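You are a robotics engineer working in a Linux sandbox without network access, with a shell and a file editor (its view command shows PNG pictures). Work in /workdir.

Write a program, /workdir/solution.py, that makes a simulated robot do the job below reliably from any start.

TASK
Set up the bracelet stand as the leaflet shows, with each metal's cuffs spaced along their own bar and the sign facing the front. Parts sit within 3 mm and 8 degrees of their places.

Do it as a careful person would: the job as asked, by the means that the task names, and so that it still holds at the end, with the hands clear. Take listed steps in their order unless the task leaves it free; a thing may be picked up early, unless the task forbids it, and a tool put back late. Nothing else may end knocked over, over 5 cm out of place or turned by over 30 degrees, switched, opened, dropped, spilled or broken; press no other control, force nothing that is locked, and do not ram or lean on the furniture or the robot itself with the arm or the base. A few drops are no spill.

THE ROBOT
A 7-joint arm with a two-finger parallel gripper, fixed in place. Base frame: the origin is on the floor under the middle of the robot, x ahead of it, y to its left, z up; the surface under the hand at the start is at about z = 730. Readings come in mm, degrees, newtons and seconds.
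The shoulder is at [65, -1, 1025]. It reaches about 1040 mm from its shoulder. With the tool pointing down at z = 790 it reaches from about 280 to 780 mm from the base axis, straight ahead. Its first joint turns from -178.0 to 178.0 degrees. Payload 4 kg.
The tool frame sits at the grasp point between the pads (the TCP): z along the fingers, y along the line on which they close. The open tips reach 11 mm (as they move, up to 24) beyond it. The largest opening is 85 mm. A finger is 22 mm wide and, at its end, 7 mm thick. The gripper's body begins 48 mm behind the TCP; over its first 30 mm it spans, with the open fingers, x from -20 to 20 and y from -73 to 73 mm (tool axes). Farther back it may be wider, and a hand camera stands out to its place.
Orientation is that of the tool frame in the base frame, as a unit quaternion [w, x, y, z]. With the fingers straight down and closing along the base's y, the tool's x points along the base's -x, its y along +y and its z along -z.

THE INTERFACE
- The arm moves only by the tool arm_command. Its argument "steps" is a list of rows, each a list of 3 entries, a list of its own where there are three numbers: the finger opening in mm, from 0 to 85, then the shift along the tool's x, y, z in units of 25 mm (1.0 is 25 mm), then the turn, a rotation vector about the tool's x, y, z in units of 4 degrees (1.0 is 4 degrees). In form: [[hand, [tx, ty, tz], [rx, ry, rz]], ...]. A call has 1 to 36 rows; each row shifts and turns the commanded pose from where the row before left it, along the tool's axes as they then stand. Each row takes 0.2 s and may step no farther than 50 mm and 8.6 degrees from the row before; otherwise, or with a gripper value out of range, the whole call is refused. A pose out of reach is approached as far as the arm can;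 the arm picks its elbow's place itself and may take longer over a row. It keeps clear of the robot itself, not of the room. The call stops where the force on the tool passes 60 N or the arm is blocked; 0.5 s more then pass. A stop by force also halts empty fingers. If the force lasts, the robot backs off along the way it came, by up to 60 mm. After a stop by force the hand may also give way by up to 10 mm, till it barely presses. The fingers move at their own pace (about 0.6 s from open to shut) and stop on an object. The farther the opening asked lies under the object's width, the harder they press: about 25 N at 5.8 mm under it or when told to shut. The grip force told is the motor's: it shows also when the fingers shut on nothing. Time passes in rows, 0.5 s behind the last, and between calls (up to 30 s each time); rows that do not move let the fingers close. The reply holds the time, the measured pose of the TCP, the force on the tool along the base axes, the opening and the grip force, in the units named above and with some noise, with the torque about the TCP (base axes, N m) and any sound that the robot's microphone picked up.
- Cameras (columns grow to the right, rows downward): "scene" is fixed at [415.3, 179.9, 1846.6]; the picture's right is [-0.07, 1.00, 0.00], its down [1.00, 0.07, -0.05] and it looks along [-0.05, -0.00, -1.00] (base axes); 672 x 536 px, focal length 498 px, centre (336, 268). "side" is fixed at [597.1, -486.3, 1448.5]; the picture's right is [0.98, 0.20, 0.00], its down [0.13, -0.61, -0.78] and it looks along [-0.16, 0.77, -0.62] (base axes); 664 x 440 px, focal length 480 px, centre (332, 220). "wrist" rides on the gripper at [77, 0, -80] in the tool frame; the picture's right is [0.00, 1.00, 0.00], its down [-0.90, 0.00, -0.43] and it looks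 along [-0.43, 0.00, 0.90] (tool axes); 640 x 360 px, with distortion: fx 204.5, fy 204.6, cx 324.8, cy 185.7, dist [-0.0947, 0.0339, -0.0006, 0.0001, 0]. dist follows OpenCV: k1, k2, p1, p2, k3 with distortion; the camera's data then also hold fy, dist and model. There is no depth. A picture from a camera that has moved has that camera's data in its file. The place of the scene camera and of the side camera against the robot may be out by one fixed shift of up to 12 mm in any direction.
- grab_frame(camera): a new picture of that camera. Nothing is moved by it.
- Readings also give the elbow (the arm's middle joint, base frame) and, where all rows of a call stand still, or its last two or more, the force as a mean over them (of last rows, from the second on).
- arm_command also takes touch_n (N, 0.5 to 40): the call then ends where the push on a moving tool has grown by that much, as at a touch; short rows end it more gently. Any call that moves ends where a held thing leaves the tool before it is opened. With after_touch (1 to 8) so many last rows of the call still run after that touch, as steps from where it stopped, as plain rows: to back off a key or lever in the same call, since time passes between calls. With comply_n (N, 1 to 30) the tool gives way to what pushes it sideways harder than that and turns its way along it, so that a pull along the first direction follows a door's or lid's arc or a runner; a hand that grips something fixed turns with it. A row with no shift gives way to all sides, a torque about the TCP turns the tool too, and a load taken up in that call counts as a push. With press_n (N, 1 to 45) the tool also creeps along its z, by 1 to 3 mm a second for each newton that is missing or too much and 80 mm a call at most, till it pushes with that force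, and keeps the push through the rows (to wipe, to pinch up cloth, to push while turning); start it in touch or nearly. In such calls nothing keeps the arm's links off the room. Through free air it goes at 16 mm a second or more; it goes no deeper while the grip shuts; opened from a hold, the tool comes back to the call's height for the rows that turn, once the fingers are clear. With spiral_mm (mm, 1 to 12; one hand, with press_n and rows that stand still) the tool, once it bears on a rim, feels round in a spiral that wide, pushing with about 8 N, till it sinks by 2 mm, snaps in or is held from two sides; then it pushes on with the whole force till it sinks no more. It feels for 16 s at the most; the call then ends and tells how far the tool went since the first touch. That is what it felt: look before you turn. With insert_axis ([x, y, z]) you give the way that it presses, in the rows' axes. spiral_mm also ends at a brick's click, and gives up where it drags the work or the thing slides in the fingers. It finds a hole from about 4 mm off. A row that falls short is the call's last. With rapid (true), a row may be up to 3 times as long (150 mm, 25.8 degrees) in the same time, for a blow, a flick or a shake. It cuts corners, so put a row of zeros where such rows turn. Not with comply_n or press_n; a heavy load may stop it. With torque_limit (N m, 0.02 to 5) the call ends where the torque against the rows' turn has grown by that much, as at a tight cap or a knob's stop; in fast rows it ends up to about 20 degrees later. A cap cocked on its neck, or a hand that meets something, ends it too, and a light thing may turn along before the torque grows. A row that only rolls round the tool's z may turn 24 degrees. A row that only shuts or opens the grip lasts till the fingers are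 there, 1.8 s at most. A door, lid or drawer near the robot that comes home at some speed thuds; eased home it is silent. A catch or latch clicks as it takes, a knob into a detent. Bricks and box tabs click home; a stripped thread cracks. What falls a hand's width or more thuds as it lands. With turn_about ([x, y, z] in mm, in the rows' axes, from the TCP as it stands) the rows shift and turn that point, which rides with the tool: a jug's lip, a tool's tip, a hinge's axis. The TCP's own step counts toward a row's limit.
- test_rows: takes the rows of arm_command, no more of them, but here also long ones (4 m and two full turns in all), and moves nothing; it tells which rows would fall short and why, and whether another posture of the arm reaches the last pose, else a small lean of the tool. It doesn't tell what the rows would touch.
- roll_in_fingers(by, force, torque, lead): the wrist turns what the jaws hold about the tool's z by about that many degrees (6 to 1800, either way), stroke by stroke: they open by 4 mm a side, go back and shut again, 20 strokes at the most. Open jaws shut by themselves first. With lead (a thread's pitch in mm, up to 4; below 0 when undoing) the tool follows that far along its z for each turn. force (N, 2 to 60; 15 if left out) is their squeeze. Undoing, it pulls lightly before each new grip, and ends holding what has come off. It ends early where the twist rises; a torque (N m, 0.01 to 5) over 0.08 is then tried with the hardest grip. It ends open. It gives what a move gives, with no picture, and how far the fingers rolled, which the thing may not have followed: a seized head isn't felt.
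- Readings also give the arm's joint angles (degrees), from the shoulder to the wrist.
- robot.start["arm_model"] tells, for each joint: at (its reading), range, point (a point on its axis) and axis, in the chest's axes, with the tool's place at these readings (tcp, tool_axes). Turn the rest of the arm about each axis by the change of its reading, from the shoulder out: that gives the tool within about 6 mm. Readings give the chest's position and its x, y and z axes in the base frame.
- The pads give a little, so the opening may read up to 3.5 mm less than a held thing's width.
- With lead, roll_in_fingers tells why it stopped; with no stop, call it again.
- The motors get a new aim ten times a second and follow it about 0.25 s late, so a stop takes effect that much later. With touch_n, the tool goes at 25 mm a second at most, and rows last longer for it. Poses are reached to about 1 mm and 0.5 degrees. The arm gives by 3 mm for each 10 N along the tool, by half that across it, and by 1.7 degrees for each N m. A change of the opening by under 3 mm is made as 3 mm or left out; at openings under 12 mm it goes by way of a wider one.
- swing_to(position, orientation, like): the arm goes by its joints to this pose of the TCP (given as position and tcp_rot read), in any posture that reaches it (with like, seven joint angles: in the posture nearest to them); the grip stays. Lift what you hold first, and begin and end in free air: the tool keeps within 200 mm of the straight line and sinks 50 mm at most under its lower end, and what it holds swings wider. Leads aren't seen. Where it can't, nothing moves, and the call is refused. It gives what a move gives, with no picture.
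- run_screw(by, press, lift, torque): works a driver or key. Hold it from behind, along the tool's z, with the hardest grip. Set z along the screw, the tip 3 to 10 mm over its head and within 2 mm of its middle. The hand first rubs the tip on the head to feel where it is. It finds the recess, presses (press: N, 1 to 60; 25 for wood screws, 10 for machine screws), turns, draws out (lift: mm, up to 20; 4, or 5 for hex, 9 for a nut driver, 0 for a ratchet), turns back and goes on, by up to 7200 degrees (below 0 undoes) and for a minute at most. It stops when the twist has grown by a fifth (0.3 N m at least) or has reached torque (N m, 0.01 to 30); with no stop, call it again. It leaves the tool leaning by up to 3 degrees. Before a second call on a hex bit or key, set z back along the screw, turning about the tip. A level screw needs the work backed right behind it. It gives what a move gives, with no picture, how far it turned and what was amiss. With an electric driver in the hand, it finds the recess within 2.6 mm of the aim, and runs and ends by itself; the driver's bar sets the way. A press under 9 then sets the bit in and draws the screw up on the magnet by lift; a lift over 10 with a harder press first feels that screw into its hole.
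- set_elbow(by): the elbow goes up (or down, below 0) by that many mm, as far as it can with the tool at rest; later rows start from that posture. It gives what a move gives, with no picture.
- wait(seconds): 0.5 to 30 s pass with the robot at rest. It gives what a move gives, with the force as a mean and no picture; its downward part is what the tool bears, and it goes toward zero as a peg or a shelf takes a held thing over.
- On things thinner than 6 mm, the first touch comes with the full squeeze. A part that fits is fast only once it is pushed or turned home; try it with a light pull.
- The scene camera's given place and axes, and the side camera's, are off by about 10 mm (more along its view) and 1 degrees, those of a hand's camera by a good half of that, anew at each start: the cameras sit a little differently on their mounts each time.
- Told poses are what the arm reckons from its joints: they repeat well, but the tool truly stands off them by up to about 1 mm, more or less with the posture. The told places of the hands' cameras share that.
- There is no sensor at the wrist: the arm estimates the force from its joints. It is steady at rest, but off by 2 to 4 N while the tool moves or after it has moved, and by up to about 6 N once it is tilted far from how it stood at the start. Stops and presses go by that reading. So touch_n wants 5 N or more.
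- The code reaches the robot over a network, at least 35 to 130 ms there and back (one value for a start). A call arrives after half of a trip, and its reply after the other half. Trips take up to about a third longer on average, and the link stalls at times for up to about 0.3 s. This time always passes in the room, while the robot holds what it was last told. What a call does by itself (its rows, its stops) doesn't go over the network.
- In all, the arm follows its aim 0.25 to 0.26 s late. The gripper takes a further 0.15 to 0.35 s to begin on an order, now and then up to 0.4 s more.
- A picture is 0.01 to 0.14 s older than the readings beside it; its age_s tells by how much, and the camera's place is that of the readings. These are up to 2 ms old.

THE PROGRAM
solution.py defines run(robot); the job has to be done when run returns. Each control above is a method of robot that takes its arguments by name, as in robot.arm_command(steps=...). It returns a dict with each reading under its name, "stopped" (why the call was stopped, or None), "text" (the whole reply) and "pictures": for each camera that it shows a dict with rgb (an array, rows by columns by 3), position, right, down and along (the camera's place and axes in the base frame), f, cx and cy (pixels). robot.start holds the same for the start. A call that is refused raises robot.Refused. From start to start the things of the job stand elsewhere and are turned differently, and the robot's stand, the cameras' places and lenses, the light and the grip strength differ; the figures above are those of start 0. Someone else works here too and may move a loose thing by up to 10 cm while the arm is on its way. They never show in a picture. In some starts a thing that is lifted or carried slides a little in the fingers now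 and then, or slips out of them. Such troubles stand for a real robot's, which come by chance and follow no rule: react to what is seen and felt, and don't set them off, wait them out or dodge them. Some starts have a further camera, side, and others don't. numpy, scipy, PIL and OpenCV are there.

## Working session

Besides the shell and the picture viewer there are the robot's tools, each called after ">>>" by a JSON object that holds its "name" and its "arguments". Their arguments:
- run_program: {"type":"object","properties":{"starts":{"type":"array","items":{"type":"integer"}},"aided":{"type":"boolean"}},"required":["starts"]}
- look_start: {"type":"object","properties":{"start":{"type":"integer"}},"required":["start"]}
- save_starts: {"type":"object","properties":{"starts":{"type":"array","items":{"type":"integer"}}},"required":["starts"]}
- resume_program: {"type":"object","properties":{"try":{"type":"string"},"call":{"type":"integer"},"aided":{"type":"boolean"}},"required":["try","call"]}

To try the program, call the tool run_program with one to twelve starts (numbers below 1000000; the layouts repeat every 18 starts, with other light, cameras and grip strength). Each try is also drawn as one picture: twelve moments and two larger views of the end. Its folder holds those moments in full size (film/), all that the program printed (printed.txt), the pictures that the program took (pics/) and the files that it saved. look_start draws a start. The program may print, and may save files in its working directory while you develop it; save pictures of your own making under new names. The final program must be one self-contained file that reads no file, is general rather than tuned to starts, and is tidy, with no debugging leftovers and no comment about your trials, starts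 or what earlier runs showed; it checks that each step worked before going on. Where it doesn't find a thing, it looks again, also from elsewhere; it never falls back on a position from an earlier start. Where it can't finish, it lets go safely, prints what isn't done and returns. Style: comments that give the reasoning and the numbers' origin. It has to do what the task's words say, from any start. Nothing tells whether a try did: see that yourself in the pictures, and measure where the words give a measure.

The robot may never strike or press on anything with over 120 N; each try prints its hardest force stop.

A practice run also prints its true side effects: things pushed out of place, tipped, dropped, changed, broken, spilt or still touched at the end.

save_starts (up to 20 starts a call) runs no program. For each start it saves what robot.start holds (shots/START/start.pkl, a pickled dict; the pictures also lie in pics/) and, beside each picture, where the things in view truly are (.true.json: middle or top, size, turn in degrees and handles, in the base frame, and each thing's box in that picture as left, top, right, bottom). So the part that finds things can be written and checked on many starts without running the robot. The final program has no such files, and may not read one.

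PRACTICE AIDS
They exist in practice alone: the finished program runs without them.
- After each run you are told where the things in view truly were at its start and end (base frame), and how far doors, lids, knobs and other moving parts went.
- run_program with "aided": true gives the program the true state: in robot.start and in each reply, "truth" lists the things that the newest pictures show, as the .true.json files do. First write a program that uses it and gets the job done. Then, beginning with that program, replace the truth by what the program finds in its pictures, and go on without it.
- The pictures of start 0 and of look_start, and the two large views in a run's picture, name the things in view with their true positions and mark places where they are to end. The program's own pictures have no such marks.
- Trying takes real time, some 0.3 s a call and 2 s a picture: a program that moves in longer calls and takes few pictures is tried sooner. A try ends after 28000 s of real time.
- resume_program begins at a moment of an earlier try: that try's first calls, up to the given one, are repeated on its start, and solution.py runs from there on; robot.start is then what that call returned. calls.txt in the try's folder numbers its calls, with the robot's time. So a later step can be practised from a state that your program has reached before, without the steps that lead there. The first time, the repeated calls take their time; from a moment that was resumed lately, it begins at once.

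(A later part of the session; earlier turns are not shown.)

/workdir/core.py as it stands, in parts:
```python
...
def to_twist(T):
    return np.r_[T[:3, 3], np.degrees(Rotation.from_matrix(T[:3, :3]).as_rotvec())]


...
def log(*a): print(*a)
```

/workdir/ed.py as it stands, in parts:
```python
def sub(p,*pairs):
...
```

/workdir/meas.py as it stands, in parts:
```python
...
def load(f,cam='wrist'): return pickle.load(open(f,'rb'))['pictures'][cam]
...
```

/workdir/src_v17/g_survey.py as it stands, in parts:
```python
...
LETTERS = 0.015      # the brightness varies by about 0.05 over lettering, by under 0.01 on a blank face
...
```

```bash
cd /workdir && sed -n 228,262p runs/063_start205/log.txt | cut -c1-260; python3 - <<'E'
import pickle,numpy as np
from core import *
np.set_printoptions(precision=2,suppress=True)
S=pickle.load(open('runs/063_start205/snaps.pkl','rb'))
last=None
for k,s in S.items():
    for t in s['things']:
        if t[1]=='sign' and (last is None or not np.allclose(last,t[2])):
            last=t[2]; print(k,to_twist(t[2]),t[3])
E
sed -n '/^class Sign/,/^# ------/p' core.py; sed -n '/^def plain_poses/,/^def tint/p' core.py | grep -v DBG; sed -n '/^def lettering/,/^# ------/p' core.py
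```

```text
[634]   down False [-0.32  0.55 -0.31  0.19  0.45  0.13] [0.3, -0.3, 0.7] [-16.8, 50.3, 17.2, 85.8, -17.9, 46.2, -35.1]
[636] in sight silver ring 0 132
[638]   in hand [-0.    0.28 -0.13 -0.01 -0.09  0.  ] 0.66 68 22.0
[640]   in hand [-0.01 -0.09 -0.02  0.01 -0.03 -0.  ] 0.54 69 22.0
[642]   seat 0 False [0.55 0.62 0.05] [0.1, -1.4, 2.4] [-22.5, 31.7, 13.3, 118.8, -13.3, 30.4, -14.5]
[645]   inspect silver ring [ 0.03 -0.05 -0.11 -0.11  0.17 -0.  ] 0.62 53 0.62 []
[652]   lettering 0.44 [0.008700000122189522, 0.04769999906420708]
[652]   lettering 0.61 [0.015200000256299973, 0.007000000216066837]
[652] TROUBLE there is no room to grip the sign [-233.21  -92.39   84.43] 1232.3
[666]   board [(1.4, -0.6, -0.1, 0.77), (1.4, -0.6, -0.1, 0.77), (31.8, -0.7, -0.1, 0.44), (-25.6, -0.5, -0.1, 0.49), (-52.3, -0.5, -0.1, 0.4)] 1008
[674]   board [(-0.1, -0.6, 0.1, 0.7), (-0.1, -0.6, 0.1, 0.71), (29.9, -0.7, 0.1, 0.4), (-89.3, -0.5, -0.1, 0.31), (95.4, -0.7, 0.0, 0.32)] 811
[674]   stock 0.85 [-0.05 -0.09  0.1  -0.07  0.02  0.  ] [-0.15 -0.59  0.   -0.    0.    0.09]
[674]   still at sign [(-237.0, -102.0, 3.0, 0.73)]
[684]   confirm sign [-237.14 -101.82  -17.33   -0.04    0.12   -0.  ] 0.93 0.64 3 -4.8
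[696]   gauge copper cuff [-54.25 -63.04  46.7 ] [-0.   -0.39 -0.16] 0.71 4 roll -2 lead 31
[707]   gauge aluminium cuff [-54.36  60.7  107.13] [-0.   -1.08 -0.62] 0.58 4 roll -1 lead 22
[719]   gauge brass cuff [-54.23  -0.01  76.82] [ 0.   -0.15 -0.69] 0.76 4 roll 1 lead 17
[730]   gauge brass cuff [-0.57 -0.4  76.86] [ 0.   -0.7  -0.38] 0.65 4 roll -2 lead 20
[742]   gauge copper cuff [  0.14 -62.72  46.53] [-0.   -0.02 -0.24] 0.73 4 roll -1 lead 24
[753]   gauge aluminium cuff [  0.42  60.16 107.27] [-0.   -0.26 -0.71] 0.58 4 roll -4 lead 27
[764]   gauge aluminium cuff [ 55.33  61.06 107.29] [-0.   -0.73 -0.46] 0.59 4 roll -1 lead 17
[775]   gauge brass cuff [55.4  -0.84 77.21] [ 0.   -0.16 -0.33] 0.67 4 roll -2 lead 21
[786]   gauge copper cuff [ 55.05 -62.29  46.93] [-0.    0.31 -0.06] 0.8 4 roll 0 lead 25
[793]   lettering 0.44 [0.013799999840557575, 0.045099999755620956]
[793]   lettering 0.61 [0.014700000174343586, 0.007499999832361937]
[793] plan sign 4.5 6 1 [   0.02 -104.29  -12.     -0.      0.      0.09]
[797] sign at [-237.1  -101.99  -17.58    0.4     0.15    0.06] moved [ 0.06 -0.06  0.21  0.12  0.02  0.01] 1.0
[799]   down False [ 0.17  0.36  0.16 -0.08 -0.13  0.1 ] [0.6, 0.0, 1.3] [42.9, 27.0, 13.4, 132.2, -16.4, 21.9, -105.6]
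[801] in sight sign 169 234
[801]   in hand [-0.15  0.46 -0.36 -0.01  0.29 -0.  ] 0.91 77 6.1
[803]   in hand [-0.14  0.4  -0.62 -0.    0.26 -0.02] 0.97 79 6.1
[808]   in hand [-0.21  0.42 -0.88 -0.01  0.41  0.04] 0.99 81 6.1
[810]   seat 0 False [-0.81 -0.02 -0.05] [1.4, 0.1, 0.2] [8.5, 23.2, 30.4, 138.8, -29.0, 23.5, -43.2]
[820]   inspect sign [ 0.13  0.43 -0.27 -0.25  0.06 -0.18] 0.97 371 0.97 [0.51 0.92 0.93 0.93 0.96 0.47]
20 [-237. -102.  -18.    0.    0.    0.] False
31 [-237.28 -101.68  -17.25   -1.05   -0.09    0.01] False
666 [-237.02 -101.84   24.07 -179.92   -0.22    0.12] True
696 [-237.14 -101.82  -17.33   -0.04    0.12   -0.  ] False
797 [-237.15 -101.93  -17.79    0.28    0.13    0.05] False
799 [-237.1  -101.99  -17.58    0.4     0.15    0.06] False
801 [-237.05 -102.34  -17.51    0.29    0.3     0.03] False
803 [-236.9  -102.03   37.83    0.22   -0.07    0.02] False
808 [  -2.99 -102.35   30.23    2.74    2.13    0.14] False
820 [  -0.37 -104.28   -4.74   -0.02   -0.4    -0.01] False
class Sign(Part):
    shape, twins, play, push, caught = SIGN, (np.eye(4),), (1.5, 1, 1, 1.5, 0.5, 1), 22, 2.5
    axis, spins, lies, has_tenon = Y, range(0, 180, 8), [np.eye(4)] + lying(Y), True
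    leans, stances = ((0, 90, 80, 10), (19, 30, 40, 50, 60, 70)), (0, 90)
    least_slide = 8                                  # the camera has the held sign edge-on
    # A lying sign cannot be taken by its faces: it is first stood on end in its holder.
    racks = [shift(*SIGN_HOLDER, MAT_Z) @ half @ stance for half in HALF_TURN for stance in (
        np.eye(4), shift(-21, 0, 70) @ turn(Y, 90), shift(21, 0, 70) @ turn(Y, -90))]

    def grips(self, T):
        # By its top edge, between two cuffs: the copper cuffs hang only 10 mm behind it.
        grips = [pinch(half, (along + 0.5 * tilt, 0, 42 - 7 + 0.1 * abs(tilt)), tilt, 6, 7)
                 for tilt in (0, 4, -4, 8, -8, 12, -12, 16, -16)
                 for along in (27.5, -27.5) for half in HALF_TURN]
        grips += [pinch(half, (-np.sign(tilt) * 52, 0, 26), tilt, 6)
                  for tilt in TILTS[9:] for half in HALF_TURN]
        # Lying, across its width; less deep if it slopes, for the sake of the lower finger.
        frames = [shift(along, 0, 21) @ face @ half
                  for along in (0, 30, -30, 55, -55) for face in lying(Y) for half in HALF_TURN]
        return grips + flat_pinches(frames, 42, 6) + flat_pinches(frames, 42, 3)

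    def way_in(self, place, attempt):
        # In the stand the knuckles would meet the front bar any deeper, so it drops the rest.
        corners = [(x, y, z) for x in (70, -70) for y in (-3, 3) for z in (0, 42)]
        lowest = sorted(corners, key=lambda corner: np.round(apply(place, corner)[[2, 1]]).tolist())
        return corner_first(place, lowest[attempt % 2], (2, 3))


# ---------------------------------------------------------------- finding things
def plain_poses(bench, part, T, views):
    """The poses near T that the part takes by itself: a cuff flat on the ground, the sign upright in
    a slot. Their lower edges hardly show then, so that a fit is free to tilt them."""
    if lies_flat(part, T):
        axis = T[:3, 0] * np.sign(T[2, 0])
        flat = turn(unit(np.cross(axis, Z)), lean_of(axis)) @ T
        flat[:3, 3] = *T[:2, 3], bench.ground.height(*apply(T, CUFF.skin)[:, :2].T, -2).max() + CUFF_WIDTH / 2
        yield refit(bench, part, views, flat, (0.1, 3, 3, 5, 0.1, 0.1))[0]
    if isinstance(part, Sign):
        for place in (*part.aims[-1:], *part.racks):
            if np.linalg.norm(apply(place, SIGN.middle) - apply(T, SIGN.middle)) < 8:
                yield refit(bench, part, views, place, part.play)[0]


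def settled(bench, part, T):
    """T set exactly upright or flat on the ground, if it is that to within the error of a fit;
    else only lifted out of the ground, which shadows make a fit sink into."""
    def gap_under(T):
        points = apply(T, part.shape.skin)
        return np.min(points[:, 2] - bench.ground.height(points[:, 0], points[:, 1], -2))

    axis, middle = T[:3, :3] @ part.axis, apply(T, part.shape.middle)
    off = (lean_of(axis) + 45) % 90 - 45
    level = pose(middle) @ turn(unit(np.cross(axis, Z)), off) @ pose(-middle) @ T
    if -5 < gap_under(level) < 2.5 and abs(off) < 200 / part.shape.radius:
        return up(-gap_under(level)) @ level
    return up(-gap_under(T)) @ T if -5 < gap_under(T) < 0 else T


def candidates(bench, part, views, low, high, leans, count, guesses=()):
    """Poses with the part's middle between low and high, and their likeness, the best first."""
    shape, others = part.shape, bench.solids([part]) + HOLDERS
    plain = [thing for thing in bench.things
             if thing.shape in (SIDE, BAR) and thing.shape is not shape and not thing.lost]
    for view in views:
        view.explain(bench.ground, bench.solids([part, *plain]) + HOLDERS, plain)
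    spacing = np.clip(shape.radius / 13, 2.5, 5)
    fineness = 2 if guesses and shape.radius < 50 else 1     # a small part in a small space: that is cheap
    step = np.degrees(3 * spacing / shape.radius) / fineness
    turns = orientations(part.axis, leans, step, part.spins, part.stances)
    found, obstacles = [], bench.obstacles([part])
    thick = [solid for solid in obstacles if solid.half.min() > 4.5]
    for T in [*guesses, *scan(shape, turns, views, thick, low, high, spacing, count * fineness, fineness)]:
        close, tried = nearest(views, apply(T, shape.middle), 5), [T]
        for reaches in ((1.6 * spacing, spacing, 2, 1.5), (2.5, 1.5))[:1 + (len(part.fine_spins) > 1)]:
            tried[-1] = max((tried[-1] @ turn(part.axis, spin) for spin in part.fine_spins),
                            key=lambda spun: likeness(shape, spun, close, []))
            tried.append(refit(bench, part, close, tried[-1], (4, 4, 4, 10, 10, 10), axes=pose(shape.middle),
                               reaches=reaches)[0])
        # It should touch something and reach into nothing; in a slot it is up to 9 mm inside the board.
        for T in tried:
            gap = abs(clearance(apply(T, shape.edges[:, :3]), obstacles))
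            if gap < 9.5:
                found.append((T, likeness(shape, T, close, others) - 0.015 * max(gap - 2, 0)))
    found.sort(key=lambda result: -result[1])
    middles = [apply(T, shape.middle) for T, _ in found]
    return [result for k, result in enumerate(found)
            if all(np.linalg.norm(middles[k] - better) > 20 for better in middles[:k])]


def confirm(bench, part, T):
    """Looks closely from three sides. If the part is about at T, notes its pose and returns True."""
    shape, middle, views = part.shape, apply(T, part.shape.middle), close_views(bench, part, T)
    seeming = lean_of(T[:3, :3] @ part.axis)
    groups = [[lean for lean in leans if abs(lean - seeming) < 65] for leans in part.leans]
    found = [result for leans in groups if leans
             for result in candidates(bench, part, views, middle - 12, middle + 12, leans, 4, [T])]
    for T, _ in sorted(found, key=lambda result: -result[1])[:1]:
        others = bench.solids() + HOLDERS
        fits = [refit(bench, part, views, T @ turn(part.axis, spin), (1, 1, 1, 8, 8, 8),
                      axes=pose(shape.middle), reaches=(3, 2, 1.5))[0] for spin in part.fine_spins]
        T = settled(bench, part, max(fits, key=lambda spun: likeness(shape, spun, views, others)))
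        nearly = likeness(shape, T, views, others) - 0.06
        T = next((plain for plain in plain_poses(bench, part, T, views)
                  if likeness(shape, plain, views, others) > nearly), T)
        share, alike = refit(bench, part, views, T, None, reaches=())[1], likeness(shape, T, views, others)
        if share > part.good_fit and alike > max(0.2, part.unmistaken - share):
            if part.T is not None:
                T = min((T @ twin for twin in shape.twins), key=lambda twin: apart(twin, part.T)[1])
            part.T, part.lost = T, False
            part.colour = tint(bench, part, T, views)
    return not part.lost


def search(bench, part, views, area, top=140):
    """Seeks the part in the views, first as it likely lies. Tells whether it was found."""
    doubtful = []
    for leans in part.leans:
        found = candidates(bench, part, views, (*area[0], TABLE_Z + 3), (*area[1], top), leans,
                           int(20 + part.shape.radius / 2))
        likely = [T for T, alike in found[:2] if alike > 0.26]
        if any(confirm(bench, part, T) for T in likely):
            return True
        doubtful += [result for result in found[len(likely):] if result[1] > 0.1]
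    doubtful.sort(key=lambda result: -result[1])
    return any(confirm(bench, part, T) for T, _ in doubtful[:3])


def follow_mat(bench, pictures):
    """Sets the frame anew by the mat alone."""
    before = bench.surveyed_frame
    if bench.calibrate(pictures, KIT_MAT) < 0.65:    # over 0.8 is usual
        bench.surveyed_frame = find_mat(pictures)
        if bench.surveyed_frame is None or bench.calibrate(pictures, KIT_MAT) < 0.5:
            bench.frame = bench.surveyed_frame = before
            raise Stuck("the mat is not where it was")


def find_board(bench, pictures):
    """The board's pose on the mat, as the pictures show it."""
    follow_mat(bench, pictures)
    views, before = [bench.view(picture) for picture in pictures], bench.ground.board
    load = [part for part in bench.parts() if not part.lost and bench.ground.on_board(*part.T[:2, 3])]
    others, middle = bench.solids(load) + HOLDERS, apply(before, BASE_BOARD.middle)
    stand = Shape([BASE_BOARD.edges],
                  BASE_BOARD.solids + [s.moved(inverse(before)) for part in load for s in part.solids()])
    for view in views:
        view.explain(KIT_MAT, others)
    turns = [pose(rotation=before[:3, :3]) @ turn(Z, yaw) for yaw in range(-40, 41, 2)]
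    starts = scan(BASE_BOARD, turns, views, [], middle - (150, 150, 0), middle + (150, 150, 0), 4.5, 4)
    stayed, *moved = (fit(stand, T, views, others, (9, 9, 1e-4, 1e-5, 1e-5, 3)) for T in [before, *starts])
    return max([stayed] + [result for result in moved if result[1] > stayed[1] + 0.1],
               key=lambda result: result[1])[0]


def move_board(bench, T):
    """Notes that the board lies at T, with all that stood on it."""
    def carried(old):
        on_board = old is not None and bench.ground.on_board(*old[:2, 3])
        return T @ inverse(bench.ground.board) @ old if on_board else old

    for part in bench.parts():
        part.T, part.stood_at, *part.aims = map(carried, (part.T, part.stood_at, *part.aims))
    bench.ground = Ground(T)


def take_stock(bench, spot):
    """Looks around a spot after a trouble, and returns the views. Mat and board are found anew: both
    lie loose, and a part that slides out of the fingers on its way can drag them along."""
    def pictures_of(target, yaws, tilt):
        return [view.picture for view in look_around(bench, (*target[:2], 0), 300, yaws, tilt)]

    before = bench.surveyed_frame
    pictures = pictures_of(spot, (0, 90, 180, 270), -15)
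    pictures += pictures_of(apply(bench.ground.board, BOARD[0]), (90,), 20)          # from straight above
    board = find_board(bench, pictures)
    if np.any(np.greater(apart(board, bench.ground.board), (1.5, 0.6))):             # twice a fit's error
        move_board(bench, board)
        move_board(bench, find_board(bench, pictures_of(apply(board, BOARD[0]), (0, 60, 120, 180), 10)))
    share = bench.calibrate(pictures, bench.ground)
    if share < 0.55:
        raise Stuck("the base board is not where it was")
    for thing in bench.things:
        if thing.T is not None and bench.ground.height(*thing.T[:2, 3]) == TABLE_Z:
            thing.T = inverse(bench.frame) @ before @ thing.T
    return [bench.view(picture) for picture in pictures]


def recheck(bench, views):
    """Notes the parts that the views, and then closer ones, show to have left their places. Two fits
    of a part that has stayed put differ by up to 1.7 mm."""
    def is_gone(part, shown_in):
        T, share, seen = refit(bench, part, shown_in, part.T, (0.7, 0.7, 0.7, 1, 1, 1))
        return seen > 60 and (share < 0.8 * part.good_fit or part.off(T)[0] > 2.2)

    for part in bench.parts():
        if not part.lost:
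            part.lost = (is_gone(part, nearest(views, apply(part.T, part.shape.middle), 3))
                         and is_gone(part, close_views(bench, part, part.T) or views))


def still_at(bench, part, T, views):
    """Whether the lost part is about at T after all, perhaps askew; notes its pose if so."""
    middle = apply(T, part.shape.middle)
    leans = lean_of(T[:3, :3] @ part.axis) + np.array([0, 7, -7, 14, -14])
    found = candidates(bench, part, views, middle - 25, middle + 25, leans, 12, [T])
    return any(alike > 0.24 and confirm(bench, part, T) for T, alike in found[:1])


def find(bench, part):
    """Finds a lost part: where it last stood or was to go, around where it was lost, then anywhere."""
    if part.T is not None:
        spot, reach = apply(part.T, part.shape.middle), 150 + part.shape.radius / 2
        below = [T for T in part.aims[-1:] if np.linalg.norm((T - part.T)[:2, 3]) < 60]
        views = take_stock(bench, spot)
        found = (any(still_at(bench, part, T, views) for T in [part.stood_at, *below] if T is not None)
                 or search(bench, part, views, np.clip([spot[:2] - reach, spot[:2] + reach], *WORK_AREA))
                 or any(is_on_post(bench, part, T) for T in below))
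        recheck(bench, views)
        for cuff in bench.parts(Cuff):               # a knock may have rolled them, which hardly shows
            if np.linalg.norm(cuff.T[:2, 3] - spot[:2]) < reach:
                cuff.gauged = None
        if found:
            return
    for aside in (40, -40):
        if search(bench, part, [bench.view(picture) for picture in tour(bench, aside)], WORK_AREA, 80):
            return
    raise Stuck(f"the {part.name} is nowhere to be seen")


def find_all(bench):
    """Finds all lost parts, the large ones first, as the hand has to stay over their height.

    Where they have the same shape, their metals tell which is which.
    """
    found = []
    for _ in range(12):
        lost = sorted((part for part in bench.things if part.lost), key=lambda part: -part.shape.radius)
        if not lost:
            break
        find(bench, lost[0])
        found.append(lost[0])
    else:
        raise Stuck("the parts do not stay where they are seen")
    for a, b in itertools.permutations(found, 2):
        if a.shape is b.shape and not any(tints is None for tints in (a.metal, b.metal, a.colour, b.colour)):
            if (a.metal - b.metal) @ (a.colour - b.colour) < 0:
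                a.T, a.colour, b.T, b.colour = b.T, b.colour, a.T, a.colour


def tint(bench, part, T, views):
def lettering(bench, sign, T, views):
    """How much the brightness varies from letter to letter, on the two halves of the front that the
    sign would have at T; None if no view shows that face."""
    x, z = np.meshgrid(np.arange(-50, 50.0), np.r_[10:18, 25:33])
    points = apply(T, np.dstack([x, np.full_like(x, -3), z]))
    best, variation = 0.25, None
    for view in views:
        shown = view.unhidden(points.reshape(-1, 3), bench.solids([sign]) + bench.ground.solids)
        facing = shown.mean() * unit(view.eye - points[8, 50]) @ -T[:3, 1]
        if facing > best:
            patch = np.log(sample(view.image, view.project(points)[0]).sum(axis=2) + 10)
            detail = np.abs(cv2.blur(patch, (3, 3)) - cv2.blur(patch, (15, 3))) * shown.reshape(x.shape)
            best, variation = facing, [np.median(half) for half in np.split(detail, 2)]
    log('  lettering', round(best, 2), variation and np.round(variation, 4).tolist())  # DBG
    return variation


def read_sign(bench, sign):
    """Turns the sign's pose so that its lettering is at the front and in the upper half."""
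    middle, back = pose(SIGN.middle), np.degrees(np.arctan2(sign.T[1, 1], sign.T[0, 1]))
    views = look_around(bench, apply(sign.T, SIGN.middle), 150, (back, back + 180))
    T, share, _ = refit(bench, sign, views, sign.T, sign.slack())
    if views and share < sign.good_fit:
        sign.lost = True
        raise Trouble("the sign is not where it was")
    flipped = T @ turn(Z, 180)
    front, rear = (lettering(bench, sign, side, views) for side in (T, flipped))
    if (rear and max(rear) > LETTERS) or (front and max(front) < LETTERS and not rear):
        T, front = flipped, rear
    if front and front[0] > max(LETTERS, front[1] * 2 ** T[2, 2]):       # in doubt, it stands upright
        T = T @ middle @ turn(Y, 180) @ inverse(middle)
    sign.T = T


# ---------------------------------------------------------------- planning a move
```

```bash
cd /workdir && grep -n "^LETTERS" src/*.py; python3 - <<'E'
import glob,re
rows=[]
for f in sorted(glob.glob('runs/*/log.txt')):
    L=[l for l in open(f) if 'lettering' in l]
    for a,b in zip(L[::2],L[1::2]):
        p=lambda l:[round(float(x),3) for x in re.findall(r'[\d.]+(?:e-\d+)?',l.split('lettering')[1])]
        rows.append((f.split('/')[1][:3]+'/'+f.split('start')[1].split('/')[0],p(a),p(b)))
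print(len(rows))
import numpy as np
ok=[r for r in rows if len(r[1])==3 and len(r[2])==3]
A=np.array([r[1]+r[2] for r in ok]); print(len(ok)); 
usual=(A[:,2]>0.028)&(A[:,1]<0.014)&(A[:,4:].max(1)<0.012)
print('usual',usual.sum(), np.percentile(A[usual],[0,50,100],axis=0))
for r,u in zip(ok,usual):
    if not u: print(r)
print('one-sided'); 
for r in rows:
    if r not in ok: print(r)
E
```

```text
src/g_survey.py:4:LETTERS = 0.015      # the brightness varies by about 0.05 over lettering, by under 0.01 on a blank face
105
86
usual 71 [[0.25  0.003 0.031 0.35  0.002 0.002]
 [0.45  0.006 0.047 0.6   0.006 0.003]
 [0.63  0.013 0.067 0.64  0.011 0.008]]
('019/0', [0.45, 0.005, 0.048], [0.61, 0.014, 0.005])
('019/0', [0.47, 0.009, 0.046], [0.6, 0.012, 0.007])
('021/8', [0.41, 0.042, 0.01], [0.59, 0.005, 0.008])
('026/105', [0.25, 0.038, 0.005], [0.58, 0.004, 0.004])
('026/106', [0.58, 0.002, 0.004], [0.43, 0.053, 0.002])
('031/120', [0.29, 0.008, 0.025], [0.6, 0.006, 0.003])
('031/120', [0.28, 0.03, 0.004], [0.57, 0.002, 0.002])
('039/135', [0.59, 0.005, 0.009], [0.57, 0.049, 0.01])
('039/135', [0.59, 0.005, 0.011], [0.58, 0.048, 0.01])
('046/152', [0.44, 0.013, 0.043], [0.6, 0.017, 0.008])
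('046/152', [0.46, 0.01, 0.015], [0.53, 0.05, 0.009])
('055/5', [0.31, 0.02, 0.037], [0.6, 0.003, 0.002])
('056/11', [0.25, 0.015, 0.028], [0.6, 0.01, 0.006])
('063/205', [0.44, 0.009, 0.048], [0.61, 0.015, 0.007])
('063/205', [0.44, 0.014, 0.045], [0.61, 0.015, 0.007])
one-sided
('019/11', [0.25], [0.6, 0.008, 0.005])
('022/13', [0.25], [1.0, 0.038, 0.004])
('022/13', [0.79, 0.008, 0.053], [0.25])
('026/101', [0.25], [0.6, 0.008, 0.004])
('026/101', [0.25], [0.97, 0.049, 0.005])
('026/101', [0.79, 0.006, 0.048], [0.25])
('026/101', [0.25], [0.81, 0.046, 0.007])
('026/101', [0.79, 0.004, 0.047], [0.25])
('026/101', [0.58, 0.004, 0.041], [0.25])
('027/104', [0.42, 0.01, 0.035], [0.25])
('028/104', [0.42, 0.01, 0.035], [0.25])
('029/113', [0.25], [0.61, 0.003, 0.002])
('031/119', [0.25], [0.6, 0.01, 0.005])
('037/131', [0.25], [0.61, 0.008, 0.005])
('041/149', [0.25], [0.62, 0.003, 0.002])
('046/150', [0.25], [0.73, 0.009, 0.004])
('046/150', [0.88, 0.008, 0.01], [0.25])
('046/150', [0.25], [0.79, 0.003, 0.002])
('046/155', [0.25], [0.6, 0.004, 0.003])
```

```bash
cd /workdir && cat > e55.py <<'E'
from ed import sub
sub('g_survey.py',
("LETTERS = 0.015      # the brightness varies by about 0.05 over lettering, by under 0.01 on a blank face",
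 "LETTERS = 0.021      # the brightness varies by 0.025 to 0.07 over lettering, by under 0.018 on a blank face"),
("""    if (rear and max(rear) > LETTERS) or (front and max(front) < LETTERS and not rear):
""","""    if max(rear or [LETTERS]) > max(front or [LETTERS]):                 # an unseen face may be either
"""))
E
python3 e55.py && python3 build.py final && python3 names.py | grep -v "unused local"; awk 'length>110' solution.py; grep -c "DBG\|log(" solution.py; grep -n "log(" solution.py | cut -c1-120; python3 -c "import solution"; rm -rf src_v18; cp -r src src_v18; cp solution.py final_v18.py; diff final_v17.py final_v18.py
```

```text
unused globals ['run']
unused methods []
stored never loaded []
2
1716:    return np.median(np.log(colours[:, :2] / colours[:, 1:]), axis=0) if len(colours) > 4 else None
1831:            patch = np.log(sample(view.image, view.project(points)[0]).sum(axis=2) + 10)
1407c1407
< LETTERS = 0.015      # the brightness varies by about 0.05 over lettering, by under 0.01 on a blank face
---
> LETTERS = 0.021      # the brightness varies by 0.025 to 0.07 over lettering, by under 0.018 on a blank face
1847c1847
<     if (rear and max(rear) > LETTERS) or (front and max(front) < LETTERS and not rear):
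---
>     if max(rear or [LETTERS]) > max(front or [LETTERS]):                 # an unseen face may be either
2125a2126,2138
> def first_sight(bench):
>     """How the part looks in the hand that has just shut on it, as fit_in_hand tells it.
> 
>     Down there, something may stand between it and the camera. It is then taken to be where it was
>     seen from above, and the look that follows the lift checks that.
>     """
>     part, view, skin = bench.held, bench.view(bench.picture()), apply(bench.tool, bench.load)
>     in_sight = view.unhidden(skin, bench.solids([part]) + bench.ground.solids).sum()
>     if in_sight < view.unhidden(skin, []).sum() / 4:
>         return bench.in_hand, part.good_fit
>     return fit_in_hand(bench, view, bench.in_hand)
> 
> 
2204c2217
<     bench.as_seen = fit_in_hand(bench, bench.view(bench.picture()), bench.in_hand)
---
>     bench.as_seen = first_sight(bench)
2206a2220,2221
>         if bench.fingers_hold(grip):                 # another grip gives the camera another view of it
>             part.failed.append(at)
```

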